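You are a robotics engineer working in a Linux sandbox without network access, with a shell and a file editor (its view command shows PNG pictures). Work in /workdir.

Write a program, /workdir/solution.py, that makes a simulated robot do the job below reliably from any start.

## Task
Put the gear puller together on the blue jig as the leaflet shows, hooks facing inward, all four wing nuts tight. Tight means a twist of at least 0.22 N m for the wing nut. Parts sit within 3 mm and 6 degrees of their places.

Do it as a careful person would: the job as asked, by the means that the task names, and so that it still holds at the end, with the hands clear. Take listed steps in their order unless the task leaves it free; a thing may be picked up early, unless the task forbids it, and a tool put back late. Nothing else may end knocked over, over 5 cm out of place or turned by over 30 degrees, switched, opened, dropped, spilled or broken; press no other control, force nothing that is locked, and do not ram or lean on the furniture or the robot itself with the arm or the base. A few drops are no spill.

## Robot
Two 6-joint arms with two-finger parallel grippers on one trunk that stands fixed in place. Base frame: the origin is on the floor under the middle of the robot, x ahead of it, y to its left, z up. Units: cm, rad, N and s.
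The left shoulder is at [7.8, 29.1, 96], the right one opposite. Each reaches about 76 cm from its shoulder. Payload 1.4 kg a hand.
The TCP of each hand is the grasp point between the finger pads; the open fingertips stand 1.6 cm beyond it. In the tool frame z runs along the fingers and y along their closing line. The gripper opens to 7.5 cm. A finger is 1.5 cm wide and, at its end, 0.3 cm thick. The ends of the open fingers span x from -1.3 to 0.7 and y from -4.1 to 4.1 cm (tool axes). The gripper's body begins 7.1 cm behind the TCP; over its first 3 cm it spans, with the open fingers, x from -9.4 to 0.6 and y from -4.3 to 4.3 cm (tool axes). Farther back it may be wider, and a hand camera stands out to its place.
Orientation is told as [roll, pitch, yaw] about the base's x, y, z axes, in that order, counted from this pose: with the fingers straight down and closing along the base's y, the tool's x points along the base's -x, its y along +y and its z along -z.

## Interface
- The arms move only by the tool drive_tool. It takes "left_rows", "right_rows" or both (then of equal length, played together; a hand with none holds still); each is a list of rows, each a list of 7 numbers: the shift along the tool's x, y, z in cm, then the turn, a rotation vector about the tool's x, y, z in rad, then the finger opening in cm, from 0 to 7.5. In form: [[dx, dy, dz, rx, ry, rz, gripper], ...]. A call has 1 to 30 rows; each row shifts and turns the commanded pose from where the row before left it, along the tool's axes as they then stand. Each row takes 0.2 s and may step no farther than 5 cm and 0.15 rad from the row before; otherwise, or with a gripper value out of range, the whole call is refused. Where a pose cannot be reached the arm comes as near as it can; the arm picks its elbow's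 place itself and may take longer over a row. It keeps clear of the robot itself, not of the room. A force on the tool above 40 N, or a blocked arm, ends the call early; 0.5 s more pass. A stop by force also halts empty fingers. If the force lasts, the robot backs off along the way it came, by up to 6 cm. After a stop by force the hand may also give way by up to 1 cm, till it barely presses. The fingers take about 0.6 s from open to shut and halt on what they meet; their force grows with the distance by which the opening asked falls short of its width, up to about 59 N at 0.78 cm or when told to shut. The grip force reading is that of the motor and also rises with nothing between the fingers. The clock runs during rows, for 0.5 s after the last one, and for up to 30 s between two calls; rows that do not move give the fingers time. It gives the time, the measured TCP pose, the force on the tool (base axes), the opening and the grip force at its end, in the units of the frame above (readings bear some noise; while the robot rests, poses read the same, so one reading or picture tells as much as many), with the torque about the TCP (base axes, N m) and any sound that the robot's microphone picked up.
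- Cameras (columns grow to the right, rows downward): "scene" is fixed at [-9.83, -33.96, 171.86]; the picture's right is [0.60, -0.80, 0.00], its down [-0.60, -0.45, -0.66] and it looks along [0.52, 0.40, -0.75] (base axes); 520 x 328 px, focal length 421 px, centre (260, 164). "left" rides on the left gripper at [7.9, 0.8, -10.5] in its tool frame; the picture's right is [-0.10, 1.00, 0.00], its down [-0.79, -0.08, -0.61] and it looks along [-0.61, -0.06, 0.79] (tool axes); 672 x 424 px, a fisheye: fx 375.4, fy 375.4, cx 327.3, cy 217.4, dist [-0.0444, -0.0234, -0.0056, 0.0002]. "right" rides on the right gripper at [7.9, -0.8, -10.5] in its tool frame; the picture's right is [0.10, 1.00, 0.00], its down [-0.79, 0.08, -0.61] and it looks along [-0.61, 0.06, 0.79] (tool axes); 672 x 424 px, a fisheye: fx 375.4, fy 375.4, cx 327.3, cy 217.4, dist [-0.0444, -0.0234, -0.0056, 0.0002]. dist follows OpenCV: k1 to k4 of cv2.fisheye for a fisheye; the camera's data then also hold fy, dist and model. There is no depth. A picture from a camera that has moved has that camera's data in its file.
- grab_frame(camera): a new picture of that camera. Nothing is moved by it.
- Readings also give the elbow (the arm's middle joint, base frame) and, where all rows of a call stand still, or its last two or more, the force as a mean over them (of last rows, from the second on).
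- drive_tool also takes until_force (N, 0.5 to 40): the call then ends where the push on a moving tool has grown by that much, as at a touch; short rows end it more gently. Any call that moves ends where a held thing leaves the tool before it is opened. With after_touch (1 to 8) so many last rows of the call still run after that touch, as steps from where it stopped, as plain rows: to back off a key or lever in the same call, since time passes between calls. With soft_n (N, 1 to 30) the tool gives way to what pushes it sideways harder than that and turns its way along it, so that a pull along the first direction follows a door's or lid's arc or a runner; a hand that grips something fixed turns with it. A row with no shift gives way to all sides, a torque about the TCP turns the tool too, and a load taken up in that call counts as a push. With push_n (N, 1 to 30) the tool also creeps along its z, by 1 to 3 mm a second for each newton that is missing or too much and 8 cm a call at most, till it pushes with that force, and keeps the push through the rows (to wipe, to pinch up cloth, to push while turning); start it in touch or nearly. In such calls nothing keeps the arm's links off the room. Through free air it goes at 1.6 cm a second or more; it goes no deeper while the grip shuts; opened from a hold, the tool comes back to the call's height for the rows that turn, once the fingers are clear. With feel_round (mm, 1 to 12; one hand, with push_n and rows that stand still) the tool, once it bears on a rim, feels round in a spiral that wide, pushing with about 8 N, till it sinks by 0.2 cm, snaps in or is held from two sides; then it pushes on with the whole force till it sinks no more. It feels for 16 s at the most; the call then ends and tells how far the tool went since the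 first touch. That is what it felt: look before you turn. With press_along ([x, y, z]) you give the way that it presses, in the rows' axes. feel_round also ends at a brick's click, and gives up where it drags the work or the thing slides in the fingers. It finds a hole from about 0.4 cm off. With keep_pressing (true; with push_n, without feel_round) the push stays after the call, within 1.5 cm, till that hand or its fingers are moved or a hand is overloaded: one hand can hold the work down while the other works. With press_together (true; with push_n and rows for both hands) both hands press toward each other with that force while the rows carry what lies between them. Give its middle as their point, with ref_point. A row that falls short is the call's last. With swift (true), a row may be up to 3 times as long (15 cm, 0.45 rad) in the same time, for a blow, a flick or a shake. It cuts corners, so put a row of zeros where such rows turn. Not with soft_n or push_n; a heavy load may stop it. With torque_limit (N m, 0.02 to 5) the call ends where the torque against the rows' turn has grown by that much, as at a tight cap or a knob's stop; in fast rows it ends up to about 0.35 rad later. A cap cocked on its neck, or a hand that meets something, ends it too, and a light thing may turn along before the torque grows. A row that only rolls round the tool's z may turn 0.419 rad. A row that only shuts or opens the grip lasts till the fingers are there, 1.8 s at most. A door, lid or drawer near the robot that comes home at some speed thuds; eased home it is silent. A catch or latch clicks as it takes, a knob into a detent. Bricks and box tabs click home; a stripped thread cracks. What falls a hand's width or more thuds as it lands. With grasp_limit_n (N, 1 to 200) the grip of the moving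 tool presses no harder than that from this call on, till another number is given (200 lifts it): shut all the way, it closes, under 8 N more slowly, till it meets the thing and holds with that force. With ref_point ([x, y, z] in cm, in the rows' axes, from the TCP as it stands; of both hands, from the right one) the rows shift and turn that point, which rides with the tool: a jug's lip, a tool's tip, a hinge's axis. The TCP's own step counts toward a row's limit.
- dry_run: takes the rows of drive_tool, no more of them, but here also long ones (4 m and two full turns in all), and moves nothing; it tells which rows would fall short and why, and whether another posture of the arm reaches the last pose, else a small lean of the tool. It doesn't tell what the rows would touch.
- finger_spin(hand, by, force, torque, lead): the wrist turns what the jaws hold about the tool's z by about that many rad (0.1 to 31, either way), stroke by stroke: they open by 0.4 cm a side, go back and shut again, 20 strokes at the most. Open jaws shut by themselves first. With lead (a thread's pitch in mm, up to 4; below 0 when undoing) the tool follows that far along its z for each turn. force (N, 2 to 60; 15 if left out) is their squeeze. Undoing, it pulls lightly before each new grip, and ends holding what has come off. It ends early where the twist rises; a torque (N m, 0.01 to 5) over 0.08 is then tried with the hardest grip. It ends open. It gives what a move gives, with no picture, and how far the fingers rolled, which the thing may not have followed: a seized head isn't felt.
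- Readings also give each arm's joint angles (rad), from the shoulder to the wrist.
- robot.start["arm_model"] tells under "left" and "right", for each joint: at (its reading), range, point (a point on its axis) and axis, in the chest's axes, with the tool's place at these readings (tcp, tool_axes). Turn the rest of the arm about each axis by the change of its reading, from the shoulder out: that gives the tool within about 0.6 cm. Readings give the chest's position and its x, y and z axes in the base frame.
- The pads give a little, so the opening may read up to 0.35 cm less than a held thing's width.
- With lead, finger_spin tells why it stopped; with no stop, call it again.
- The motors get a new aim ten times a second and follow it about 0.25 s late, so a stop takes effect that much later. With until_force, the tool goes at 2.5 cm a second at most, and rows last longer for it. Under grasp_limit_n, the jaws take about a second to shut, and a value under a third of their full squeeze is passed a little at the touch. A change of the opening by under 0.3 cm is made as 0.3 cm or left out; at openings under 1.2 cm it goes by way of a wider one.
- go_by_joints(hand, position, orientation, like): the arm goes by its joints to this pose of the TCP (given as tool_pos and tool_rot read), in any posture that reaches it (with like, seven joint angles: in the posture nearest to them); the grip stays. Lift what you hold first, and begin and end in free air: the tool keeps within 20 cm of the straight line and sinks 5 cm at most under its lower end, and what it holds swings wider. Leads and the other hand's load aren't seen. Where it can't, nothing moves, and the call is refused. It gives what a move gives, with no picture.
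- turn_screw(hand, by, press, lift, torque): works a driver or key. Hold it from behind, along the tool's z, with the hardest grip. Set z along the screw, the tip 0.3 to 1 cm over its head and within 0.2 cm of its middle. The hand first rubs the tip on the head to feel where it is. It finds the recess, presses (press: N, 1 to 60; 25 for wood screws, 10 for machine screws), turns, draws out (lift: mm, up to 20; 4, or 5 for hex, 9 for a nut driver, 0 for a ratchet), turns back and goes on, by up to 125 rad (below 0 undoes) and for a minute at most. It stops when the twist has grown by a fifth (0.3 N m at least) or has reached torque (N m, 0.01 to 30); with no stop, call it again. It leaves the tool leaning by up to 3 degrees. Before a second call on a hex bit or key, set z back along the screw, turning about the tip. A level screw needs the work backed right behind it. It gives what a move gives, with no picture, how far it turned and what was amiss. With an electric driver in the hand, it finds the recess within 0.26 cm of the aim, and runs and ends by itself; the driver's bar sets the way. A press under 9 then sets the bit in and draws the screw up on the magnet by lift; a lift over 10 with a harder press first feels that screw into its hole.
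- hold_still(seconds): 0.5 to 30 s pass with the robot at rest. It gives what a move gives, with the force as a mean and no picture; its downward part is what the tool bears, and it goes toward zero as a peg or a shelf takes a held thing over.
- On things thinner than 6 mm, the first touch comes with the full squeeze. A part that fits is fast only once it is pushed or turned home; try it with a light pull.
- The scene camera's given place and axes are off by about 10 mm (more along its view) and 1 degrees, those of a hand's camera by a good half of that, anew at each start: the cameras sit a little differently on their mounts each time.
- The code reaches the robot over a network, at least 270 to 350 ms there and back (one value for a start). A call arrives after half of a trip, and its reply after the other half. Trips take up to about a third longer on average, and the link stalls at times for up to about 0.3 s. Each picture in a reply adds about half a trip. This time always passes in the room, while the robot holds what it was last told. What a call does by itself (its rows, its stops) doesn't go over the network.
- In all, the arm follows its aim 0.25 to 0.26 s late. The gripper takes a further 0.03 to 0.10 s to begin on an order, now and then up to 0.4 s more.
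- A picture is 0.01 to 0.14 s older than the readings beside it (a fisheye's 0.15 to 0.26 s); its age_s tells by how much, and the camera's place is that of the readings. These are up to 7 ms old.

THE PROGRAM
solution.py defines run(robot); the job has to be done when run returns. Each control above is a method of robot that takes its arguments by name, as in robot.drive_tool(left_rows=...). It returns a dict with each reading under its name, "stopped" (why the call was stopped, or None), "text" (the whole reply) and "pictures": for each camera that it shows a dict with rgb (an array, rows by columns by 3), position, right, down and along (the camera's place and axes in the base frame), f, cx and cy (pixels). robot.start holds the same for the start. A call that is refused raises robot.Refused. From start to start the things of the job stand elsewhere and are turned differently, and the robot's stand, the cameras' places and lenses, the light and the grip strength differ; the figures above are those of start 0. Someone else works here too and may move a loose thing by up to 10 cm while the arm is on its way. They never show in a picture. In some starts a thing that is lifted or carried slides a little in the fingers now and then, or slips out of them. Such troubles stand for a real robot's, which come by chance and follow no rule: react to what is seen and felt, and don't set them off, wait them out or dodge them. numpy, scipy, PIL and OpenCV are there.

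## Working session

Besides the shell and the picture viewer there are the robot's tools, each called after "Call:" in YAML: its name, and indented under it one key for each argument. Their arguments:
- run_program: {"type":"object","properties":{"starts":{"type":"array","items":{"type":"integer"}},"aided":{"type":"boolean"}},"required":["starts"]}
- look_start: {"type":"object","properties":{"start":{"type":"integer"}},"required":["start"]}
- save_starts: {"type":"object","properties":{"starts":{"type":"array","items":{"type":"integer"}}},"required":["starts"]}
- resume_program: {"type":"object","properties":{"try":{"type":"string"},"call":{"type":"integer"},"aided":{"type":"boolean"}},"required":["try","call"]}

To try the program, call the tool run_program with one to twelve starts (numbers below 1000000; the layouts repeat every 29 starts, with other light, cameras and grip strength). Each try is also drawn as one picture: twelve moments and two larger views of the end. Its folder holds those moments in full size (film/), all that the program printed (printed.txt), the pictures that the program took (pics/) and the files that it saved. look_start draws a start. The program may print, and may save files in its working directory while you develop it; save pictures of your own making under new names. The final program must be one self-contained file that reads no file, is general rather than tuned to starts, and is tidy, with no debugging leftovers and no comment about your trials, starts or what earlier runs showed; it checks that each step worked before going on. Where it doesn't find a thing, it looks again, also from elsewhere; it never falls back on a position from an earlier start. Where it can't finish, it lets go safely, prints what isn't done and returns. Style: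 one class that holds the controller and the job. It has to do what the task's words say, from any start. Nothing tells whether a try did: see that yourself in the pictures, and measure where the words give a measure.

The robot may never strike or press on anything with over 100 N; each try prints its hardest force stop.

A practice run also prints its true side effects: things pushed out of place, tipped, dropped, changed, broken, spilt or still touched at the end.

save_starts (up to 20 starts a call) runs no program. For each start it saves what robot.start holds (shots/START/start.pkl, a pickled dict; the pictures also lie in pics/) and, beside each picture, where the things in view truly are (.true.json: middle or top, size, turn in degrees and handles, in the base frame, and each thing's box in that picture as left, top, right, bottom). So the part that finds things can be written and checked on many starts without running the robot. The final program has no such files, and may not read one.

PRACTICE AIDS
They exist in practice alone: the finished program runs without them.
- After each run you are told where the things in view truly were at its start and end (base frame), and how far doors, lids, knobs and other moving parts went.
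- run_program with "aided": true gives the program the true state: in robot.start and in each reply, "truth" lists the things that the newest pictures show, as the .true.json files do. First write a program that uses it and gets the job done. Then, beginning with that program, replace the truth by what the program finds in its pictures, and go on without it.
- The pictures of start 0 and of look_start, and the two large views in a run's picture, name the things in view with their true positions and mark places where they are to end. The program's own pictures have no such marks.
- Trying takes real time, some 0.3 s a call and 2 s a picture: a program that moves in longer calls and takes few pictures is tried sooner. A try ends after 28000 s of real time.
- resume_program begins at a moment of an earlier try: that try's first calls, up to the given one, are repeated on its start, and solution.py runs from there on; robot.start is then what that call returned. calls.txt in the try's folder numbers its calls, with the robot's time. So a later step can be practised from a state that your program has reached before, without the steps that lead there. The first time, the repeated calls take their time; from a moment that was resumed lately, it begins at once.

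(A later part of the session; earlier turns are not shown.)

```bash
cd /workdir; cat src/f_plan.py src/g_job.py
```

```text
    # ------------------------------------------------------------ planning

    def strain(self, arm, tools, bent=0.08):
        """What it costs an arm to stand with its tool at poses; infinite where it can't with its elbow so far bent."""
        joints = postures(arm, tools, 0.08)
        tilt = np.arcsin(np.clip(-tools[..., 2, 0], -1, 1))
        cost = (4 * (tilt - 0.1) ** 2 + 0.1 * joints[..., 5] ** 2 + 5 * np.maximum(joints[..., 0] - 1, 0)
                + np.interp(joints[..., 2] - TAUT, (0.08, 0.2, 0.33, 0.53, 1.7, 2.2), (12, 5, 1, 0, 0, 5)))
        if np.any(close := np.isfinite(cost) & (tools[..., 0, 3] < 38)):
            resting, pressing = (body_gap(arm, joints[close] + (0, press, 0, 0, 0, 0)) for press in (0, 0.045))
            cost[close] += np.where(resting < 0.1, np.nan, np.interp(np.minimum(resting, pressing), (-1, 0.1, 1.3), (20, 5, 0)))
        for tool in (tool for other, tool in self.setbacks if other is arm):
            near = np.linalg.norm(tools[..., :3, 3] - tool[:3, 3], axis=-1) < 4
            cost += 2.5 * (near & (np.sum(tools[..., :3, :3] * tool[:3, :3], (-1, -2)) > 2.9))
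        return np.where(np.isnan(cost) | (tools[..., 2, 2] > -0.55) | (joints[..., 2] < TAUT + bent), np.inf, cost)

    def crowding(self, tools, widths, openings, cloud):
        """What the want of room costs the hand at poses, while its fingers move between widths and openings."""
        _, first, back = np.unique(np.c_[tools.reshape(-1, 16), widths].round(3) + 0, axis=0, return_index=True, return_inverse=True)
        tools, widths, openings = tools[first], widths[first], openings[first]
        points = hand_points(tools, openings)
        surfaces = self.box_gap(points, HAND[:, 3]) + 0.03
        cost = np.where(surfaces < 0, np.inf, 2 * np.maximum(1.2 - self.box_gap(points[:, HAND[:, 3] > 0], HAND[HAND[:, 3] > 0, 3]), 0))
        cloud = cloud[cloud[:, 2] > points[surfaces >= 0, :, 2].min(initial=100) - 0.5]
        apart = cKDTree(thin(tools[:, :3, 3], 1.5)).query(cloud)[0]
        cloud = np.vstack([np.zeros(3), cloud[apart < 4.5], thin(cloud[(apart >= 4.5) & (apart < 17)], 0.6)])
        for k in np.array_split(np.flatnonzero(surfaces >= 0), len(tools) // 50 + 1):
            room = hand_gap((cloud - tools[k, None, :3, 3]) @ tools[k, :3, :3], widths[k, None], openings[k, None]).min(1, initial=1)
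            cost[k] += np.where(room < 0.02, np.inf, 6 * np.maximum(0.45 - room, 0))
        return cost[back.ravel()]

    def hold_costs(self, part, poses, lift, spare, bent=0.08):
        """For each pose of a part, each arm and each grip: what it costs to hold it there and straight above, and to open by spare."""
        grips = grips_of(part.kind)
        tools = np.array(poses)[:, None] @ grips.tools
        costs = np.stack([np.maximum(self.strain(arm, tools, bent), self.strain(arm, frame(Z * lift) @ tools, bent)) for arm in self.arms], 1)
        which, k = np.nonzero(np.isfinite(costs).any(1))
        if len(k):
            costs[which, :, k] += self.crowding(tools[which, k], grips.widths[k], (grips.widths + spare)[k], self.surroundings([part]))[:, None]
        return costs

    def turning(self, nut, seat, rise):
        """A nut's poses on its bolt, clockwise in steps; for each, each arm and each grip, the cost and how many steps are free."""
        poses = [self.jig.pose @ seat.pose @ level(0, 0, rise, -NOTCH * k) for k in range(round(2 * np.pi / NOTCH))]
        costs = self.hold_costs(nut, poses, OVER_WINGS, 1.3, 0.22) + np.where(grips_of('nut').widths < 1, np.inf, 0)
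        ahead = np.array([np.roll(costs, -k, 0) for k in range(13)])
        free = np.cumprod(np.isfinite(ahead), 0)
        return poses, np.where(free[0], np.where(free, ahead, 0).sum(0) / np.maximum(free.sum(0), 1), np.inf), free.sum(0) - 1

    def seat_goals(self, part, seat):
        """The poses in which a part may be let go on its seat, and their costs for each arm and grip."""
        if part.kind == 'nut':
            poses, costs, free = self.turning(part, seat, seat.drop)
            goals = [Item(pose=frame(-Z * seat.drop) @ pose, seat=seat, short=seat.drop) for pose in poses]
            return goals, np.where(free < 3, np.inf, costs + 0.6 * np.maximum(10 - free, 0))
        shorts = (0.3, 0.5, 0.7) if part.kind == 'washer' else (0, 0.25)
        goals = [Item(pose=self.jig.pose @ seat.pose @ alike, seat=seat, short=short) for short in shorts for alike in KINDS[part.kind].alike]
        costs = self.hold_costs(part, [frame(Z * goal.short) @ goal.pose for goal in goals], seat.drop + 0.6, 0.7)
        edge_on = np.interp(-grips_of('washer').tools[:, 2, 0], (0.43, 0.5, 0.58, 0.8), (0, 1.5, 9, 16)) if part.kind == 'washer' else 0
        return goals, costs + edge_on + np.array([2 * (goal.short - shorts[0]) for goal in goals])[:, None, None]

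    def rests(self, part, axes):
        """Free, level places on the table and boards for a part turned so, and what their tightness costs."""
        free = self.top & (ndimage.maximum_filter(self.heights, 3) == ndimage.minimum_filter(self.heights, 3))
        free &= ~inside(self.jig.pose, np.add(JIG_SIZE, 1))
        free[cell_of(self.surroundings([part] + self.fixtures))] = False
        room = ndimage.distance_transform_edt(free) * CELL
        points = (thin(part.shape.cloud, 0.7) - KINDS[part.kind].middle) @ axes.T
        places = CELLS[::6, ::6][room[::6, ::6] > 1.5]
        room = room[cell_of(places[:, None] + points[:, :2])].min(1)
        places, room = places[room > 1.1], room[room > 1.1]
        poses = np.tile(frame(axes=axes) @ frame(np.negative(KINDS[part.kind].middle)), (len(places), 1, 1))
        poses[:, :2, 3] += places
        poses[:, 2, 3] = self.heights[cell_of(places)] - (part.shape.cloud @ axes[2]).min()
        return poses, 0.6 * np.maximum(4 - room, 0)

    def rest_goals(self, part, leans, before, after=None):
        """The best free places for a part, given the costs of each arm and grip on the way there and on from there."""
        grips, ranked = grips_of(part.kind), []
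        period = 2 * np.pi / max(len([alike for alike in KINDS[part.kind].alike if alike[2, 2] > 0]), 1)
        for lean, price in leans:
            k = np.flatnonzero(over_ground(part.kind, lean) & np.isfinite(before if after is None else np.minimum(before, after)).any(0))
            for yaw in np.arange(0, period if abs(lean[2, 2]) > 0.999 else 2 * np.pi, np.pi / 6) if len(k) else ():
                poses, tight = self.rests(part, turn(Z * yaw) @ lean)
                for pose, cost in zip(poses, tight + price):
                    ranked.append((cost, pose, k))
        ranked = [ranked[k] for k in self.chance.permutation(len(ranked))[:700]]
        for number, (cost, pose, k) in enumerate(ranked):
            strain = np.array([self.strain(arm, pose @ grips.tools[k]) for arm in self.arms])
            onward = 0 if after is None else min((0.5 * strain + after[:, k]).min(), 40)
            ranked[number] = (cost + (before[:, k] + 0.5 * strain).min() + onward, cost, pose)
        ranked = sorted((entry for entry in ranked if np.isfinite(entry[0])), key=lambda entry: entry[0])[:6]
        goals = [Item(pose=pose, seat=None) for _, _, pose in ranked]
        if not goals:
            return [], np.full((0, *before.shape), np.inf)
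        costs = 0.5 * self.hold_costs(part, [goal.pose for goal in goals], 2, 1.0)
        onward = 0 if after is None else np.minimum((costs + after).min((1, 2)), 40)
        return goals, costs + (onward + np.array([cost for _, cost, _ in ranked]))[:, None, None]

    def best_move(self, part, before, goals, costs):
        total, grips = before + costs, grips_of(part.kind)
        if not np.isfinite(total).any():
            return Item(cost=np.inf)
        goal, arm, k = np.unravel_index(total.argmin(), total.shape)
        return Item(part=part, arm=self.arms[arm], tool=grips.tools[k], width=grips.widths[k], cost=total.min(), arrived=False, **vars(goals[goal]))

    def plan(self, part, goals, costs, direct=True):
        """The next move of a part on its way to one of the goals: there, or to a place where it is gripped anew."""
        kind, grips = KINDS[part.kind], grips_of(part.kind)
        before = grips.costs + 0.5 * self.hold_costs(part, [part.pose], 2, 1.2)[0]
        moves = [self.best_move(part, before, goals, costs) if direct else Item(cost=np.inf)]
        if moves[0].cost > DETOUR + 3 and np.isfinite(before).any():
            rest = max(kind.rests, key=lambda rest: rest[2] @ part.pose[2, :3])
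            after = grips.costs + costs.min(0)
            if kind.topple and rest is not STANDING:
                leans = [(turn(unit(rotvec(rest)) * kind.topple * share), 4 * share) for share in (0.3, 0.65, 1)]
                moves.append(self.best_move(part, before, *self.rest_goals(part, leans, before)))
                lying = np.where(over_ground(part.kind, rest), grips.costs, np.full((2, 1), np.inf))
                after = lying + self.rest_goals(part, leans, lying)[1].min(0, initial=np.inf)
            if len(moves) < 2 or np.isinf(moves[1].cost):
                moves.append(self.best_move(part, before, *self.rest_goals(part, [(rest, 0)], before, after)))
            moves[-1].cost += DETOUR
        return min(moves, key=lambda move: move.cost)

    def in_the_way(self, seats, margin):
        """The loose parts that lie over or near seats."""
        tree = cKDTree(np.vstack([carry(self.jig.pose @ seat.pose, KINDS[seat.kind].shape.cloud)[:, :2] for seat in seats]))
        return [part for part in self.parts if part.seat is None and tree.query(carry(part.pose, part.shape.cloud)[:, :2])[0].min() < margin]

    def suits(self, part, seat):
        """Whether a part is free to go on a seat: a jaw has to lie on the right side for it."""
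        return part.seat is None and part.kind == seat.kind and (part.kind != 'jaw' or part.pose[2, 2] * seat.pose[2, 2] > 0)

    def aside(self, part):
        seat = next(seat for seat in self.seats + [None] if seat is None or seat.part is None and self.suits(part, seat))
        if seat is None:
            raise Failed('a jaw lies on its wrong side')
        return self.plan(part, *self.seat_goals(part, seat), direct=False)

    def next_move(self, seat):
        """The next move toward filling a seat: what lies in the way is cleared first."""
        for part in self.parts:
            if part.seat is None:
                self.lay(part)
        blocking = self.in_the_way([seat], 1.0)
        for part in sorted(self.in_the_way([other for other in self.seats if other.part is None], 1.6), key=lambda part: -KINDS[part.kind].mass):
            if (part.kind != seat.kind or part in blocking[1:]) and np.isfinite((move := self.aside(part)).cost):
                return move
        parts = [part for part in blocking if self.suits(part, seat)] or [part for part in self.parts if self.suits(part, seat)]
        if not parts:
            raise Failed(f'no {seat.kind} is at hand')
        goals, costs = self.seat_goals(parts[0], seat)
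        moves = []
        for part in sorted(parts, key=lambda part: np.linalg.norm(part.pose[:3, 3] - goals[0].pose[:3, 3]) + 30 * (part.pose[2, 2] < 0.5)):
            if not moves or min(move.cost for move in moves) > 3:
                moves.append(self.plan(part, goals, costs))
        best = min(moves, key=lambda move: move.cost)
        if np.isfinite(best.cost) and np.isfinite(costs).any():
            return best
        places = np.array([part.pose[:3, 3] for part in parts] + [goals[0].pose[:3, 3]])
        for other in self.parts:
            if other.seat is None and other not in parts and cKDTree(places).query(carry(other.pose, other.shape.cloud))[0].min() < 6:
                if np.isfinite((move := self.aside(other)).cost):
                    return move
        raise Failed(f'no way was found to bring a {seat.kind} to its place')

    # ------------------------------------------------------------ taking

    def relocate(self, view, part, least=0.45):
        """Fits a lying part to a close view, starting from where it is thought to be."""
        lean = 0.01 + 0.2 * part.sway
        turns = {'washer': (0,), 'bolt': (0, -0.35, 0.35)}.get(part.kind, np.arange(-1, 2) * 0.5 / part.shape.radius)
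        fit = refit([view], part.shape, part.pose, middle_of(part), np.array([0.3, 0.3, 0.04 + 0.03 * part.shape.radius, lean, lean, 0.15]),
                    self.others(view, part), 36, turns)
        self.note('refit', part.kind, fit.match, gap(part.pose, fit.pose))
        if fit.match < least:
            raise Failed(f'a {part.kind} is not where it was')
        part.pose = fit.pose

    def held_fit(self, view, part):
        """Finds how a part sits in the fingers."""
        whole, pads = Item(**{**vars(view), 'usable': view.whole}), view.tool @ frame(Z)
        fingers = fingers_in(view)
        spread, swing = np.array([0.15, 0.05, 0.15, 0.03, 0.08, 0.06]), 0.5 / part.shape.radius
        fit = settle([whole], part.shape, view.tool @ part.grip, pads, spread, fingers)
        if fit.match < 0.6 or part.kind == 'bolt':
            droop = unit(pads[:3, :3].T @ np.cross(Z, carry(view.tool @ part.grip, KINDS[part.kind].middle) - pads[:3, 3]))
            turns = [Y * 0, Y * swing, -Y * swing] + [droop * angle for angle in (0.07, 0.13, 0.19) if part.shape.radius > 5]
            for way, spin in product(turns, (0, -0.35, 0.35) if part.kind == 'bolt' else (0,)):
                start = pads @ frame(axes=turn(way)) @ frame(-Z) @ part.grip @ level(0, 0, 0, spin)
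                for shift in slide(whole, part.shape, start, 24, fingers):
                    shift = frame(shift[:3, 3] - view.tool[:3, 1] * (view.tool[:3, 1] @ shift[:3, 3]))
                    other = settle([whole], part.shape, shift @ start, shift @ pads, spread, fingers, (4, 3, 3, 2.5, 2.5))
                    fit = other if other.match > fit.match + 0.03 else fit
        self.note('held', part.kind, fit.match, gap(part.grip, inverse(view.tool) @ fit.pose), self.opening(view.arm))
        if fit.match < 0.4:
            raise Failed(f'a {part.kind} sits wrongly in the fingers')
        if fit.match > min(0.6, part.clarity - 0.1):
            part.grip, part.clarity = inverse(view.tool) @ fit.pose, fit.match

    def touch_down(self, arm, pose):
        """Brings the tool just over a pose where it or its load meets the ground, and lowers it with the shoulder till it bears."""
        joints, shoulder = solve(arm, pose, 0.0), np.eye(6)[1]
        if joints is None:
            raise Failed('a pose is out of reach')
        step = shoulder * 0.35 / jacobian(arm, joints)[2, 1]
        self.line(arm, tool_at(arm, joints + step), pace=1.0, learn=False)
        self.reach(arm, tool_at(arm, joints + step), 0.12, 0.25)
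        stance = self.stance(arm)
        stance = stance + step * (pose[2, 3] - 0.1 - tool_at(arm, stance)[2, 3]) / 0.35
        down = self.bearing(arm, stance, pose[:3, 3], 2) + shoulder * self.friction(arm, stance)
        self.drive(arm, [down + step * share for share in (1.5, 1, 0.5, 0, 0)])

    def gape(self, part, tool, width):
        """The opening with which the fingers go round a part: a wide one where there is room."""
        room = hand_gap(carry(inverse(tool), self.surroundings([part])), width, width + 1.8).min()
        return width + (1.8 if room > 0.3 else 1.2)

    def shut(self, arm, part, width, force):
        """Shuts the fingers on a part and checks its width."""
        self.set_grip(arm, 0, force)
        part.grip, part.width, part.clarity, arm.held = inverse(self.tool(arm)) @ part.pose, self.opening(arm), 0, part
        self.note('shut', width, part.width, self.now[arm.name + '_finger_force'])
        if not -0.42 < part.width - width < 0.25:
            arm.held = None
            self.set_grip(arm, max(width, part.width) + 1)
            raise Failed(f'a {part.kind} was missed')

    def coax(self, part):
        """Drags a part that the fingers can't get round into the open, with their shut tips on top of it."""
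        middle, points, cloud = middle_of(part), carry(part.pose, part.shape.cloud), self.surroundings([part])
        top = np.r_[middle[:2], points[np.linalg.norm((points - middle)[:, :2], axis=1) < 1, 2].max()]
        tree, ways = cKDTree(cloud[cloud[:, 2] > points[:, 2].min() + 0.4, :2]), np.c_[ring(1, corners=16), np.zeros(16)]
        room = sum(np.minimum(tree.query((top + ways * run)[:, :2])[0], 3) for run in (1.5, 3, 4.5))
        room = np.where(self.top[cell_of(top + ways * 8)], room + self.chance.normal(0, 0.3, len(ways)), -np.inf)
        tools = np.array([hand_pose(top, yaw, tilt) @ frame(-Z * TIP) for yaw, tilt in product(np.arange(24) * NOTCH, np.radians(range(-45, 56, 10)))])
        ends, shut = np.array([frame(way * 4) @ tools for way in ways]), np.zeros(len(tools))
        costs = np.array([self.strain(arm, frame(2 * Z) @ tools) + self.strain(arm, tools) + self.strain(arm, ends) for arm in self.arms])
        costs = 0.3 * costs + self.crowding(frame(0.3 * Z) @ tools, shut, shut, cloud) - room[:, None]
        side, way, k = np.unravel_index(costs.argmin(), costs.shape)
        self.note('coax', top.round(1).tolist(), side, ways[way].round(2).tolist(), costs.min(), tools[k, :3, 2].round(2).tolist())
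        if np.isfinite(costs.min()):
            arm, drop = self.arms[side], np.clip(top[2] - self.heights[cell_of(top + ways[way] * 4)] - 0.3, -0.5, 1.5)
            self.hover(arm, [frame(Z * rise) @ tools[k] for rise in (4, 2)], 0)
            self.touch_down(arm, tools[k])
            self.line(arm, frame(ways[way] - Z * drop * 0.6) @ tools[k], frame(-Z * drop) @ ends[way, k], pace=0.5, learn=False)
            self.lift(arm, 4)

    def take(self, move):
        """Looks at a part from close by and picks it up.  Returns False if it lies otherwise than the move was planned for."""
        part, arm = move.part, move.arm
        planned = part.pose @ move.tool
        self.hover(arm, [frame(Z * rise) @ planned @ frame(-Z * back) for rise, back in ((1, 4.5), (0, 4.5), (3, 2), (2, 0))],
                   self.gape(part, planned, move.width))
        self.relocate(self.look(arm), part)
        pose = part.pose @ move.tool
        if np.linalg.norm((pose - planned)[:2, 3]) > 0.8 or np.abs(gap(planned, pose)[3:]).max() > 0.12:
            return False
        before = pose @ frame(-2.5 * Z)
        before = frame(2 * Z) @ pose if solve(arm, before, 0.03) is None else before
        self.line(arm, before)
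        self.reach(arm, before, 0.15, 0.4, tries=2)
        if self.box_gap(hand_points(planned, move.width + 1)[HAND[:, 3] == 0]) < 0.2:
            self.touch_down(arm, pose)
        else:
            self.line(arm, pose)
            self.reach(arm, pose, 0.12, 0.12, tries=5)
        self.note('reach', gap(pose, self.tool(arm)))
        if np.abs(carry(self.tool(arm), Z) - carry(pose, Z)).max() > 0.55:
            raise Failed(f'the fingers did not get round a {part.kind}')
        self.shut(arm, part, move.width, 200)
        part.grip = inverse(move.tool @ nudge(gap(pose, self.tool(arm)) * (1, 0, 1, 0, 1, 0)))
        self.lift(arm, 4, pace=0.8)
        self.held_fit(self.look(arm), part)
        return True
```

```bash
cd /workdir; cat src/h_place.py
```

```text
    # ------------------------------------------------------------ placing

    def miss(self, arm, goal):
        """How far the held part is from a pose: shift and turn in the base's axes."""
        pose = self.tool(arm) @ arm.held.grip
        return np.r_[pose[:3, 3] - goal[:3, 3], rotvec(pose[:3, :3] @ goal[:3, :3].T)]

    def bearing(self, arm, joints, point, push):
        """The aim at which a point on the tool bears down with a force, but for friction."""
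        return self.slack(arm, joints) - jacobian(arm, joints, point)[2] * push / 100 / STIFFNESS

    def tap(self, arm, pose, push=3.0, lift=0.25):
        """Lifts the held part a little, aims it with the wrist and lowers it onto a pose with the shoulder."""
        stance, shoulder, used = self.stance(arm), np.eye(6)[1], [1, 3, 4, 5]
        slope = jacobian(arm, stance, pose[:3, 3])
        step = np.zeros(6)
        step[used] = np.linalg.solve(slope[[0, 1, 2, 5]][:, used], -self.miss(arm, pose)[[0, 1, 2, 5]])
        friction, rest = self.friction(arm, stance), self.slack(arm, stance + step)
        pull = friction * np.clip(step / 0.002, -1, 1) * (0, 0, 0, 1, 1, 1)
        raised = rest + shoulder * (lift / slope[2, 1] - friction[1])
        down = self.bearing(arm, stance + step, pose[:3, 3], push) + shoulder * friction[1]
        self.drive(arm, [raised - step * (1 - shoulder)] * 2 + [raised + pull] * 2
                   + [(rest + shoulder * friction[1] + down + pull) / 2, down, down])

    def shake(self, arm, count, width=0.02):
        """Offsets of the aim that circle the wrist just beyond its friction, and end in the middle."""
        angles = np.arange(count) * np.pi / 3
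        ways = np.c_[np.zeros((count, 3)), np.cos(angles), np.sin(angles), np.sin(0.75 * angles)]
        return np.vstack([ways * (arm.friction + width), np.zeros(6)])

    def drag(self, move, goal):
        """Sets the held bolt or washer down aslant beside its goal, drags it till its low edge catches, and levels it."""
        arm, part, rows = move.arm, move.part, 12
        bolt, cloud, forward_way = part.kind == 'bolt', self.surroundings(), forward_of(self.tool(arm))
        options = []
        for way in [goal[:3, :3] @ unit(np.r_[corner, 0]) for corner in hexagon(1)] if bolt else [spin[:3, :3] @ forward_way for spin in spins(4)]:
            pose = frame(goal[:3, 3] + Z * move.seat.drop + 0.22 * way, turn(np.cross(Z, way) * (-0.14 if bolt else 0.2)) @ goal[:3, :3])
            tool = pose @ inverse(part.grip)
            if self.clearance(tool, cloud, part.width, part.width) > 0.1:
                options.append((self.strain(arm, tool[None])[0] - abs(way @ forward_way) + self.chance.normal(0, 0.3), way, pose, tool))
        cost, way, pose, tool = min(options, key=lambda option: option[0], default=[np.inf] * 4)
        if cost > 7:
            return
        self.line(arm, frame(0.45 * Z) @ tool)
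        self.reach(arm, frame(0.4 * Z) @ tool, 0.12, 0.2, 0.02, 2, part.grip[:3, 3])
        self.tap(arm, pose)
        self.note('aslant', self.miss(arm, goal))
        stance = self.stance(arm)
        slope = jacobian(arm, stance, pose[:3, 3])
        step = np.linalg.solve(slope, np.r_[-0.4 * way, 0, 0, 0])
        shares = np.minimum(np.arange(1, rows + 2) / (rows - 2), 1)
        self.press_through(arm, [stance + step * share for share in shares], [-2.5 * way * share - 5 * Z for share in shares], slope)
        self.note('dragged', self.miss(arm, goal))
        here, stops = self.tool(arm) @ part.grip, []
        for k in range(1, rows + 2):
            share, spin = min(k / 6, 1), 0.1 * np.sin((k - 5) * np.pi / 3.5) * (bolt and 5 < k <= rows)
            axes = turn(Z * spin) @ turn(rotvec(goal[:3, :3] @ here[:3, :3].T) * share) @ here[:3, :3]
            stops.append(solve(arm, frame(here[:3, 3] - Z * 0.2 * share, axes) @ inverse(part.grip), 0.0))
        if all(stop is not None for stop in stops):
            self.press_through(arm, stops, [-1.5 * way * (k < 5) - 4 * Z for k in range(rows + 1)], slope)
        self.note('levelled', self.miss(arm, goal))

    def press_through(self, arm, stops, forces, slope):
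        """Pulls the joints through stances, shaking gently and pressing with forces at the point whose slope is given."""
        ways = np.clip((np.array(stops) - [self.stance(arm), *stops[:-1]]) / 0.0005, -1, 1)
        ways[:, 1] = 1
        aims = [self.slack(arm, stop) + self.friction(arm, stop) * way + slope[:3].T @ force / 100 / STIFFNESS
                for stop, way, force in zip(stops, ways, forces)]
        self.drive(arm, aims + 0.7 * self.shake(arm, len(stops) - 1, 0))

    def sink(self, arm, depth, push=4.0, width=0.015):
        """Slides the held part straight down, shaking it so that it doesn't jam."""
        tool, stance = self.tool(arm), self.stance(arm)
        count = int(np.clip(depth / 0.25, 6, 18))
        stops = [solve(arm, frame(-Z * depth * min((k + 1) / (count - 2), 1)) @ tool, 0.0) for k in range(count + 1)]
        if any(stop is None for stop in stops):
            raise Failed('a pose is out of reach')
        point = (tool @ arm.held.grip)[:3, 3]
        pull = self.friction(arm, stance) * np.sign(stops[-1] - stance) * (0, 1, 1, 0, 0, 0)
        self.drive(arm, [self.bearing(arm, stop, point, push) + pull for stop in stops] + self.shake(arm, count, width))

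    def suit_grip(self, move):
        """Picks the way round and the height to let go at that suit the part as it sits in the fingers."""
        arm, part, drop, cloud = move.arm, move.part, move.seat.drop, self.surroundings()
        shorts = [drop] if part.kind == 'nut' else np.arange(move.short, min(drop - 0.3, 0.75) + 0.01, 0.1)
        for grip in sorted((part.grip @ alike for alike in KINDS[part.kind].alike), key=lambda grip: -np.trace((move.tool @ grip)[:3, :3])):
            tool = move.pose @ inverse(grip)
            if tool[2, 2] < -0.5 and all(solve(arm, frame(Z * rise) @ tool, 0.04) is not None for rise in (shorts[0], drop + 0.8)):
                for short in shorts:
                    if self.clearance(frame(Z * short) @ tool, cloud, move.width, move.width + 0.7) > -0.1:
                        part.grip, move.short, move.tool = grip, short, inverse(grip)
                        return
        raise Failed(f'a {part.kind} sits wrongly in the fingers')

    def line_up(self, move):
        """Brings the held part just over where it first touches, going by a view of it and the jig together; gives its goal."""
        arm, part, drop = move.arm, move.part, move.seat.drop
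        self.line(arm, frame(Z * (drop + 0.8)) @ move.pose @ inverse(part.grip))
        view = self.look(arm)
        self.held_fit(view, part)
        self.suit_grip(move)
        goal = self.register(view) @ move.pose
        self.reach(arm, frame(Z * (drop + 0.35)) @ goal @ inverse(part.grip), 0.15, 0.2, 0.017, 3, part.grip[:3, 3])
        self.note('aimed', self.miss(arm, goal))
        return goal

    def entered(self, move, goal):
        """Whether the held part has sunk in below where it first touches."""
        miss = self.miss(move.arm, goal)
        return miss[2] < move.seat.drop - 0.35 and np.linalg.norm(miss[:2]) < 0.6

    def slide_home(self, move, goal):
        """Slides a part that has entered down to where it is let go; a long one may bear a little early, with one end."""
        long, rise = move.seat.drop > 1.5, self.miss(move.arm, goal)[2]
        low = move.short if long else min(move.short, 0.4)
        for _ in range(4):
            if rise < low + 0.2:
                break
            self.sink(move.arm, rise - low)
            self.note('sunk', self.miss(move.arm, goal))
            before, rise = rise, self.miss(move.arm, goal)[2]
            if before - rise < 0.1 and rise < move.short + 0.7:
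                break
        if long:
            return rise < move.short + 0.7
        return rise < move.short + 0.35 and self.seated([self.look(move.arm)], move.part, move.seat, max(rise, move.short))

    def insert(self, move):
        """Finds the hole by tapping, shaking and dragging, and slides the held part home."""
        arm = move.arm
        for attempt, farther in enumerate(FARTHER):
            goal = self.line_up(move)
            for again in range(1 if move.part.kind in ('bolt', 'washer') else 3):
                scatter = np.r_[self.chance.normal(0, min(0.02 * (attempt + again), 0.1), 2), 0]
                aim = frame(scatter + forward_of(self.tool(arm)) * farther / (1 + again)) @ goal
                self.tap(arm, frame(Z * move.seat.drop) @ aim)
                self.note('tap', self.miss(arm, goal))
                if not self.entered(move, goal):
                    self.drive(arm, arm.aim + self.shake(arm, 9))
                    self.note('shaken', self.miss(arm, goal))
                if not self.entered(move, goal) and move.part.kind in ('bolt', 'washer'):
                    self.drag(move, aim)
                if self.entered(move, goal):
                    if self.slide_home(move, goal):
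                        return
                    break
            self.lift(arm, max(move.seat.drop + 0.5 - self.miss(arm, goal)[2], 0.3), pace=0.6, learn=False)
        raise Failed(f'a {move.part.kind} would not go into its place')

    def release(self, arm, opening, lift=3.0):
        part, arm.held = arm.held, None
        part.pose = self.tool(arm) @ part.grip
        self.set_grip(arm, opening)
        self.lift(arm, lift, learn=False)

    def seat_fit(self, views, part, seat, short=0.0):
        """The best fit of a part on its seat, or a little short of it, unless one where it hangs higher is clearly better."""
        home, others = self.jig.pose @ seat.pose, self.others(views[0], part)
        start = frame(Z * short) @ home
        best = settle(views, part.shape, start, start, np.array([0.04, 0.04, 0.06 + 0.3 * short, 0.02, 0.02, 0.02]), others, (4, 3, 3, 2.5))
        starts = [frame(Z * rise) @ home for rise in np.arange(0.3, seat.drop + 0.25, 0.3)]
        if part.kind == 'washer':
            starts += [home @ frame(Z * (seat.drop - 0.2), turn((*axis, 0))) for axis in [*ring(0.45, corners=6), *ring(0.85, corners=8)]]
        fits = [settle(views, part.shape, start, start, np.array([0.1, 0.1, 0.15, 0.08, 0.08, 0.03]), others, (4, 3, 3, 2.5)) for start in starts]
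        self.note('seat', part.kind, best.match, gap(home, best.pose), 'else', *[(round(fit.match, 2), gap(home, fit.pose).round(2)) for fit in [max(fits, key=lambda fit: fit.match)]])
        best = max(best, *fits, key=lambda fit: fit.match + 0.07 * (fit is best))
        if part.kind == 'washer':
            face = carry(best.pose, np.c_[ring(0.85), np.full(28, 0.22)])
            yellow = yellowness(np.vstack([sample(colours(view), pixels_of(view, face)) for view in views]))
            best.match *= np.mean(yellow > 0.2) > 0.3
        return best

    def seated(self, views, part, seat, short=0.0):
        """Whether views show a part down on its seat, or no more than a little short of it."""
        for view in views:
            self.register(view)
        if part.kind == 'nut':
            return self.nut_fit(views, part, seat).match > 0.45
        fit, home = self.seat_fit(views, part, seat, short), self.jig.pose @ seat.pose
        rise = fit.pose[2, 3] - home[2, 3]
        self.note('verdict', fit.match, gap(home, fit.pose))
        off = likeness(part.kind, fit.pose, frame(Z * np.clip(rise, 0, short)) @ home)
        return fit.match > 0.5 and rise < 0.74 * seat.drop and off < 0.3 + 0.01 * part.shape.radius

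    def book(self, part, seat):
        """Notes that a part is on its seat.  Those that sit snugly serve from now on as landmarks."""
        part.seat, seat.part = seat, part
        if part.kind != 'nut':
            part.pose = self.jig.pose @ seat.pose
            points = carry(part.pose, part.shape.cloud)
            np.maximum.at(self.heights, cell_of(points), points[:, 2])
        if part.kind not in ('nut', 'jaw'):
            self.landmark = solid(*self.landmark.prisms, *[placed(piece, seat.pose) for piece in part.shape.prisms])

    def mount(self, move):
        """Puts the held part on its seat."""
        arm, part = move.arm, move.part
        self.suit_grip(move)
        self.hover(arm, [frame(Z * (move.seat.drop + rise)) @ move.pose @ inverse(part.grip) for rise in (3, 2, 1.2)])
        move.arrived = True
        if part.kind == 'nut':
            return self.start_nut(move)
        self.insert(move)
        self.release(arm, part.width + 0.85)
        if not self.seated([self.look(arm)], part, move.seat):
            raise Failed(f'a {part.kind} is not on its seat')
        self.book(part, move.seat)

    def laying(self, part, pose):
        """The tool's pose that lays a held part down; higher where the fingers reach below the part."""
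        tool = pose @ inverse(part.grip)
        return frame(Z * np.clip(0.05 - self.box_gap(hand_points(tool, part.width + 1), HAND[:, 3]), 0, 2)) @ tool

    def set_down(self, arm, pose):
        """Lays the held part down, and lets go once it bears on the ground."""
        part, tool = arm.held, self.laying(arm.held, pose)
        self.hover(arm, [frame(Z * rise) @ tool for rise in (3, 1.5)])
        self.touch_down(arm, tool)
        self.release(arm, part.width + 1.2, 4)
        self.lay(part, 3)

    def confirm(self, part):
        """Checks that a part lies as it was laid down, and else looks for it."""
        with suppress(Failed):
            if not KINDS[part.kind].topple:
                part.sway = KINDS[part.kind].sway * (part.kind == 'yoke')
                return self.relocate(self.look(self.active), part)
        self.seek(part, [middle_of(part)])

    def put_aside(self, arm):
        """Lays the held part down on the nearest free place that the arm reaches with it."""
        part, options = arm.held, []
        here, cloud = self.tool(arm) @ part.grip, self.surroundings()
        for yaw in np.arange(-3, 4) * 0.4:
            poses, tight = self.rests(part, turn(Z * yaw) @ here[:3, :3])
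            costs = tight + self.strain(arm, poses @ inverse(part.grip)) + 0.1 * np.linalg.norm(poses[:, :3, 3] - here[:3, 3], axis=1)
            options += [(cost, pose) for cost, pose in zip(costs, poses) if np.isfinite(cost)]
        for _, pose in sorted(options, key=lambda option: option[0])[:200]:
            if self.clearance(frame(0.6 * Z) @ self.laying(part, pose), cloud, part.width, part.width + 1.2) > 0.25:
                return self.set_down(arm, pose)
        raise Failed('no free place was found')
```

```bash
cd /workdir; cat src/i_nut.py src/j_main.py src/z_run.py
```

```text
    # ------------------------------------------------------------ screwing

    def twist(self, arm, angle, push=2.0, step=0.14, **options):
        """Turns the held nut clockwise about the upright through its middle, bearing down on it."""
        tool, stance = self.tool(arm), self.stance(arm)
        middle, count = (tool @ arm.held.grip)[:3, 3], int(abs(angle) / step) + 1
        stops = [solve(arm, level(*middle - Z * PITCH * part / (2 * np.pi), -part) @ frame(-middle) @ tool, 0.01)
                 for part in angle * np.arange(1, count + 1) / count]
        stops = list(takewhile(lambda stop: stop is not None and stop[2] > min(TAUT + 0.22, stance[2] - 0.03), stops))
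        if not stops:
            return True
        ways = np.clip(np.diff(stops, axis=0, prepend=[stance]) / 0.003, -1, 1)
        ways[:, 1] = np.maximum(ways[:, 1], 0) + 0.3 * np.minimum(ways[:, 1], 0)
        aims = [self.bearing(arm, stop, middle, push) + self.friction(arm, stop) * way for stop, way in zip(stops, ways)]
        return self.drive(arm, aims + aims[-1:], **options)

    def wobble(self, arm):
        """How far the held nut follows a light push to either side."""
        rest, places = self.slack(arm, self.stance(arm)), []
        for side in (1, -1):
            self.drive(arm, [rest + np.eye(6)[4] * side * (arm.friction + 0.03)] * 2)
            places.append((self.tool(arm) @ arm.held.grip)[:3, 3])
        self.note('wobble', np.linalg.norm(places[1] - places[0]))
        return np.linalg.norm(places[1] - places[0])

    def start_nut(self, move):
        """Sets the held nut on its bolt and turns it till the thread has taken."""
        arm, nut, drop = move.arm, move.part, move.seat.drop
        for farther in FARTHER:
            goal = self.line_up(move)
            aim = frame(Z * drop + forward_of(self.tool(arm)) * farther) @ goal
            for _ in range(4):
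                self.tap(arm, aim)
                self.note('tap', self.miss(arm, goal))
                if np.linalg.norm(self.miss(arm, aim)[:2]) < 0.1:
                    break
            self.book(nut, move.seat)
            self.twist(arm, np.pi, 4)
            self.note('twisted', self.miss(arm, goal))
            miss = self.miss(arm, goal)
            if np.linalg.norm(miss[:2]) < 0.55 and miss[2] > 0.25 and self.wobble(arm) < 0.5:
                return self.release(arm, move.width + 1.3, OVER_WINGS)
            self.twist(arm, -np.pi - 0.5, 0)
            nut.seat = move.seat.part = None
            self.lift(arm, max(drop + 1 - miss[2], 1))
            self.hover(arm, [frame(Z * (drop + rise)) @ move.pose @ inverse(nut.grip) for rise in (2, 1.2)])
        raise Failed('a nut would not take to its thread')

    def nut_fit(self, views, nut, seat):
        """Fits a nut on its bolt to views: it can only be turned and stand higher or lower."""
        home, others, fits = self.jig.pose @ seat.pose, self.others(views[0], nut), []
        yaw, rise = heading(nut.pose) - heading(home), np.clip(nut.pose[2, 3] - home[2, 3], 0, seat.drop)
        for starts in ([(yaw, rise), (yaw + 0.2, rise), (yaw - 0.2, rise)], product(np.arange(12) * NOTCH, (0.1, 0.45, 0.8))):
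            for start in (home @ level(0, 0, rise, yaw) for yaw, rise in starts):
                fits.append(settle(views, nut.shape, start, start, np.array([0.04, 0.04, 0.2, 0.01, 0.01, 0.15]), others))
            fit = max(fits, key=lambda fit: fit.match)
            if fit.match > 0.55:
                break
        self.note('nut', fit.match, gap(home, fit.pose), 'off', gap(nut.pose, fit.pose))
        nut.pose = fit.pose
        return fit

    def find_nut(self, nut):
        """Looks at the nut under the hand.  Gives how high it stands over its seat."""
        view = self.look(self.active)
        slip, fit = self.register(view), self.nut_fit([view], nut, nut.seat)
        if fit.match < 0.35:
            raise Failed('a nut is not on its bolt')
        nut.pose = slip @ fit.pose
        return fit.pose[2, 3] - (self.jig.pose @ nut.seat.pose)[2, 3]

    def swing(self, arm, nut, goal, opening):
        """Takes the open fingers over a nut's wings and down to a grip on it."""
        middle, tool, above = nut.pose[:3, 3], self.tool(arm), frame(Z * OVER_WINGS) @ goal
        if self.active is not arm or np.linalg.norm(tool[:3, 3] - above[:3, 3]) > 3:
            self.hover(arm, [frame(Z) @ above, above], opening)
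        else:
            rolled = (self.stance(arm)[5] - postures(arm, goal, -1)[5]) * -arm.signs[5]
            angle = rolled + wrap(np.arctan2(*goal[1::-1, 1]) - np.arctan2(*tool[1::-1, 1]) - rolled)
            count = int(abs(angle) / 0.27) + 1
            self.line(arm, *[level(*middle, -angle * k / count) @ frame(-middle) @ above for k in range(count)[::-1]], grips=opening)
        self.reach(arm, above, 0.3, 0.8, 0.07, 2)
        for _ in range(2):
            self.line(arm, goal)
            miss = self.reach(arm, goal, 0.2, 0.17, 0.04)
            self.note('swung', miss, gap(goal, self.tool(arm)))
            if miss < 3:
                return
            self.lift(arm, 1)
            self.reach(arm, frame(Z * (self.tool(arm)[2, 3] - goal[2, 3] - 0.4)) @ goal, 0.15, 0.3, 0.05, 2)
        raise Failed('the fingers did not get round a nut')

    def torque(self, arm):
        """The reading of the clockwise twist, which holds some of the wrist's friction."""
        return self.now[arm.name + '_moment'][2]

    def pull_up(self, arm, idle):
        """Turns a nut that has begun to bind on in small steps.  Gives the greatest twist that it took, over that of running free."""
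        twist = self.torque(arm) - idle
        with suppress(Failed):
            for _ in range(6):
                if twist < TIGHT + 0.08:
                    self.twist(arm, 0.09, step=0.03)
                    self.note('proof', self.now[arm.name + '_moment'], idle)
                    twist = max(twist, self.torque(arm) - idle)
        return twist

    def tighten(self, nut):
        """Runs a nut down its bolt, stroke by stroke, and pulls it tight."""
        grips, idle = grips_of('nut'), 0.1
        poses, costs, free = self.turning(nut, nut.seat, 0.05)
        worth = free - 0.8 * (costs + grips.costs)
        side = np.argmax(np.maximum(worth.max(2), -20).mean(0) + [arm is self.active for arm in self.arms])
        arm, free, worth, onward = self.arms[side], free[:, side], worth[:, side], worth[:, side].max(1)
        for stroke in range(60):
            if stroke % 3 == 0:
                self.anchor(self.active, self.active.aim)
            rise = self.find_nut(nut)
            notch = np.argmin([abs(wrap(heading(pose) - heading(nut.pose))) for pose in poses])
            goals = level(*nut.pose[:3, 3], heading(nut.pose)) @ grips.tools
            options = [(worth[notch, k] - free[notch, k] + steps + max(onward[(notch + steps) % len(poses)], -20), k, steps)
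                       for k in np.flatnonzero(np.isfinite(worth[notch])) for steps in range(1, free[notch, k] + 1)
                       if all(solve(arm, frame(Z * lift) @ goals[k], 0.04) is not None for lift in (0, OVER_WINGS))]
            if not options:
                raise Failed('no grip on a nut was found')
            _, k, steps = max(options)
            self.note('stroke', stroke, arm.name, steps, grips.widths[k], grips.costs[k], np.degrees(np.arcsin(-goals[k][2, 0])))
            self.swing(arm, nut, goals[k], self.gape(nut, goals[k], grips.widths[k]))
            self.shut(arm, nut, grips.widths[k], 35 if grips.widths[k] < 3 else 200)
            freely = self.twist(arm, steps * NOTCH, step=0.14 if rise > 0.2 else 0.09, torque_limit=0.3)
            self.note('twisted', freely, self.now[arm.name + '_moment'], self.miss(arm, nut.pose))
            if rise > 0.2:
                idle = np.clip((idle + self.torque(arm)) / 2, 0.1, 0.25)
            tight = not (freely and self.torque(arm) < idle + 0.12) and self.pull_up(arm, idle) > TIGHT
            self.release(arm, grips.widths[k] + 1.3, OVER_WINGS)
            if tight and self.find_nut(nut) < 0.2:
                nut.seat.tight = True
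                return self.lift(arm, 2)
        raise Failed('a nut did not get tight')

    # ------------------------------------------------------------ the job

    def free_hand(self):
        """Empties the working hand safely and lifts it clear.  Returns whether it laid a part down."""
        arm, laid = self.active, False
        for _ in range(3):
            if arm.held is not None and arm.held.seat is None and self.opening(arm) > 0.1:
                arm.held.width = self.opening(arm)
                with suppress(Failed):
                    self.lift(arm, max(PLATE + 8 - self.tool(arm)[2, 3], 1), pace=0.8)
                    self.put_aside(arm)
                    laid = True
        arm.held = None
        with suppress(Failed):
            self.set_grip(arm, np.clip(self.opening(arm) + 0.8, 1.5, 7.5))
            self.lift(arm, max(PLATE + 9 - self.tool(arm)[2, 3], 0.5))
        return laid

    def recover(self, part, seat=None):
        """After a mishap, frees the hand and finds the part again; first of all on its seat, if it may be there."""
        if self.free_hand():
            return self.confirm(part)
        places = [np.r_[carry(self.tool(self.active), Z)[:2], PLATE], middle_of(part)]
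        near = np.linalg.norm(places[0] - places[1]) < 10
        mishaps = len(self.setbacks) // 2
        with suppress(Failed):
            if seat is None and near and mishaps < 3:
                return self.relocate(self.look(self.active), part, 0.62)
            if seat is None and near and mishaps % 3 == 0 and mishaps > 3:
                self.coax(part)
        if seat is not None:
            part.seat = seat.part = None
            views = self.inspect((self.jig.pose @ seat.pose)[:3, 3])
            if views and self.seated(views, part, seat):
                return self.book(part, seat)
            if views and part.kind != 'nut' and (fit := self.seat_fit(views, part, seat)).match > 0.55:
                part.pose, part.sway = fit.pose, KINDS[part.kind].sway
                return
        self.seek(part, places[:1] if near else places)

    def advance(self, seat):
        """Makes the next move toward filling a seat."""
        move = self.next_move(seat)
        arm, part, start = move.arm, move.part, move.part.pose
        self.note('=== move', seat.kind, part.kind, move.arm.name, bool(move.seat), move.cost, part.pose[:3, 3].round(1).tolist(),
                  np.degrees(np.arcsin(-(part.pose @ move.tool)[2, 0])), move.width, self.now['time_s'])
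        try:
            if not self.take(move):
                return
            if move.seat:
                return self.mount(move)
            self.set_down(arm, move.pose)
            self.confirm(part)
        except Failed as trouble:
            self.note('!! trouble', trouble)
            self.setbacks += [(arm, start @ move.tool), (arm, move.pose @ move.tool)]
            self.recover(part, move.seat if move.arrived else None)

    def unstick(self, seat, count):
        """When no move is found, does by turns: look closely at a part that is stuck, drag it into the open, and find all loose parts anew."""
        parts = [part for part in self.parts if self.suits(part, seat)] + self.in_the_way([seat], 4)
        stuck = [part for part in parts if np.isinf(self.hold_costs(part, [part.pose], 2, 1.2)).all()] or parts
        if count % 3 == 0 or not stuck:
            self.parts = [part for part in self.parts if part.seat is not None]
            return self.search()
        part = stuck[self.chance.integers(len(stuck))]
        if count % 3 == 2:
            with suppress(Failed):
                self.coax(part)
        self.seek(part, [middle_of(part)])

    def fill(self, seat):
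        """Works till a seat has its part, and a nut is tight."""
        self.setbacks, stalls, begun = [], 0, self.now['time_s']
        while self.now['time_s'] < begun + 1500:
            try:
                if seat.part is None:
                    self.advance(seat)
                elif seat.kind == 'nut' and not seat.tight:
                    self.tighten(seat.part)
                else:
                    return
            except Failed as trouble:
                self.note('!! trouble', trouble)
                if seat.part is not None:
                    self.setbacks.append((self.active, self.tool(self.active)))
                    self.recover(seat.part, seat)
                elif (stalls := stalls + 1) < 12:
                    self.unstick(seat, stalls)
                else:
                    raise
        raise Failed(f'a {seat.kind} could not be put in its place')

    def work(self):
        try:
            self.get_ready()
            for seat in self.seats:
                self.fill(seat)
        except Failed as trouble:
            undone = [seat.kind for seat in self.seats if seat.part is None or seat.kind == 'nut' and not seat.tight]
            print(f'Not finished, because {trouble}. Still to be fitted: {", ".join(undone)}.')
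            if self.active:
                self.free_hand()
        with suppress(Failed):
            self.park(self.active)


def run(robot):
    Assembler(robot).work()
```

```bash
cd /workdir; cp solution.py tmp/solution_036.py; cat dev/st.py; cat dev/aid.py; cat dev/hooks.py; ls runs/036_start138 | head -50; ls tmp/*.py | wc -l
```

```text
exec(open('/workdir/dev/data.py').read())
say=print
class Dev(Assembler):
    def note(s,*a): pass
Spy=lambda r:r
exec(open('/workdir/dev/aid.py').read())
def state(run,st):
    D=loadrun(run); j=load(Item(start=D['start']),f'/workdir/runs/{run}/state_{st}.pkl'); return j
def ang(T): return round(np.degrees(np.arcsin(-T[2,0])))

def dump(j,name):
    """the job's state, for resume_program"""
    idx=lambda L,x: None if x is None else next(k for k,y in enumerate(L) if y is x)
    d=dict(arms=[{k:v for k,v in vars(a).items() if k!='held'} for a in j.arms],held=[idx(j.parts,a.held) for a in j.arms],active=idx(j.arms,j.active),
      fixtures=[f.pose for f in j.fixtures],boxes=j.boxes,stand=j.stand,leaflet=j.leaflet,top=j.top,heights=None if j.heights is None else j.heights.astype(np.float32),
      parts=[{**{k:v for k,v in vars(p).items() if k!='shape'},'seat':idx(j.seats,p.seat)} for p in j.parts],tight=[s.tight for s in j.seats],n=j.robot.n)
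    pickle.dump(d,open(f'state_{name}.pkl','wb')); say('STATE',name,j.robot.n)
def load(robot,path,cls=None):
    d=pickle.load(open(path,'rb')); j=(cls or Dev).__new__(cls or Dev)
    j.robot=Spy(robot); j.robot.n=d['n']; j.now=robot.start; j.log=[]; j.t0=time.time()
    j.arms=[Item(**a,held=None) for a in d['arms']]; j.active=None if d['active'] is None else j.arms[d['active']]
    j.jig=Item(kind='jig',shape=jig_shape(),pose=d['fixtures'][0]); j.seats=seats(); j.sightings=[]
    for k in ('boxes','stand','leaflet','top','heights'): setattr(j,k,d[k])
    j.fixtures=[j.jig]+[Item(kind=k,shape=s,pose=p) for (k,s),p in zip(BOARDS.items(),d['fixtures'][1:])]
    j.parts=[Item(**p,shape=KINDS[p['kind']].shape) for p in d['parts']]
    for p in j.parts:
        if p.seat is not None: p.seat=j.seats[p.seat]; p.seat.part=p
    for s,t in zip(j.seats,d['tight']): s.tight=t
    for a,h in zip(j.arms,d['held']): a.held=None if h is None else j.parts[h]
    return j
_load=load
def load(robot,path,cls=None):
    j=_load(robot,path,cls); j.landmark,j.setbacks,j.chance=j.jig.shape,[],np.random.default_rng(0)
    stand=Assembler(Item(start=pickle.load(open('/workdir/shots/0/start.pkl','rb')))).stand; j.boxes=stand+j.boxes[len(j.stand):]; j.stand=stand
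    for seat in j.seats:
        if seat.part: j.book(seat.part,seat)
    return j


import pickle, time
cv2.setNumThreads(1)
np.set_printoptions(precision=2, suppress=True, linewidth=200)
T_START=time.time(); LIMIT=60
class Spy:
    def __init__(s, robot):
        s.r=robot; s.start=robot.start; s.Refused=robot.Refused; s.log=[]; s.n=0; s.job=None; s.last=robot.start
    def __getattr__(s, name):
        f=getattr(s.r,name)
        def call(**k):
            if time.time()-T_START>LIMIT*60: raise TimeoutError('dev limit')
            r=f(**k); s.n+=1; s.last=r
            if r.get('stopped') or any('out of reach' in key for key in r): say('!!',s.n,name,r.get('stopped'),[r[t] for t in r if 'out of reach' in t])
            snd=[l for l in r['text'].split('\n') if 'sound' in l or 'hear' in l or 'micro' in l]
            if snd: say('!! sound',s.n,snd)
            return r
        return call
import builtins,sys,traceback
def say(*a):
    with open('log.txt','a') as f: builtins.print(*a,file=f)
def fmt(x):
    if isinstance(x,np.ndarray) and x.shape==(6,): return '[%5.1f %5.1f %5.1f |%5.1f %5.1f %5.1f]'%(*x[:3]*10,*np.degrees(x[3:]))
    if isinstance(x,np.ndarray) and x.shape==(3,): return '[%5.1f %5.1f %5.1f]'%(*x*10,)
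    if isinstance(x,float): return '%.2f'%x
    return str(x)
class Dev(Assembler):
    def note(s,*a):
        say(s.robot.n,*map(fmt,a))
        if s.log and s.log[-1]['kind']=='pic' and 'tag' not in s.log[-1]: s.log[-1]['tag']=a[0]
    def __init__(s, robot):
        spy=Spy(robot); super().__init__(spy); s.log=[]; s.t0=time.time()
    def look(s, arm, *a, **k):
        v=super().look(arm,*a,**k); r=s.robot.last; pic=dict(r['pictures'][arm.name])
        pic['rgb']=cv2.imencode('.jpg',pic['rgb'],[cv2.IMWRITE_JPEG_QUALITY,97,cv2.IMWRITE_JPEG_SAMPLING_FACTOR,cv2.IMWRITE_JPEG_SAMPLING_FACTOR_444])[1]
        v.n=s.robot.n
        s.log.append(dict(kind='pic',n=s.robot.n,h=arm.name,pic=pic,truth=r.get('truth'),t=s.now['time_s'],q=v.joints,aim=arm.aim.copy(),op=v.opening,pose=v.pose.copy(),error=arm.error.copy(),
            white=arm.white,jig=s.jig.pose,parts=[(p.kind,p.pose,p.grip if p is arm.held else None,p.seat is not None) for p in s.parts]))
        return v
    def drive(s, arm, aims, *a, **k):
        q0=s.joints(arm); ok=super().drive(arm,aims,*a,**k)
        s.log.append(dict(kind='move',n=s.robot.n,h=arm.name,q0=q0,aim=arm.aim.copy(),q=s.joints(arm),t=s.now['time_s'],F=s.now[arm.name+'_ft_force'],M=s.now[arm.name+'_moment'],op=s.opening(arm),ff=s.now[arm.name+'_finger_force']))
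        return ok
    def save(s):
        st={k:v for k,v in s.robot.start.items()}
        pickle.dump(dict(start=st,log=s.log),open('log.pkl','wb'))
calls.txt
film
film.png
log.pkl
log.txt
pics
printed.txt
solution.py
state_s0.pkl
state_s1.pkl
state_s10.pkl
state_s11.pkl
state_s12.pkl
state_s13.pkl
state_s14.pkl
state_s15.pkl
state_s16.pkl
state_s2.pkl
state_s3.pkl
state_s4.pkl
state_s5.pkl
state_s6.pkl
state_s7.pkl
state_s8.pkl
state_s9.pkl
30
```

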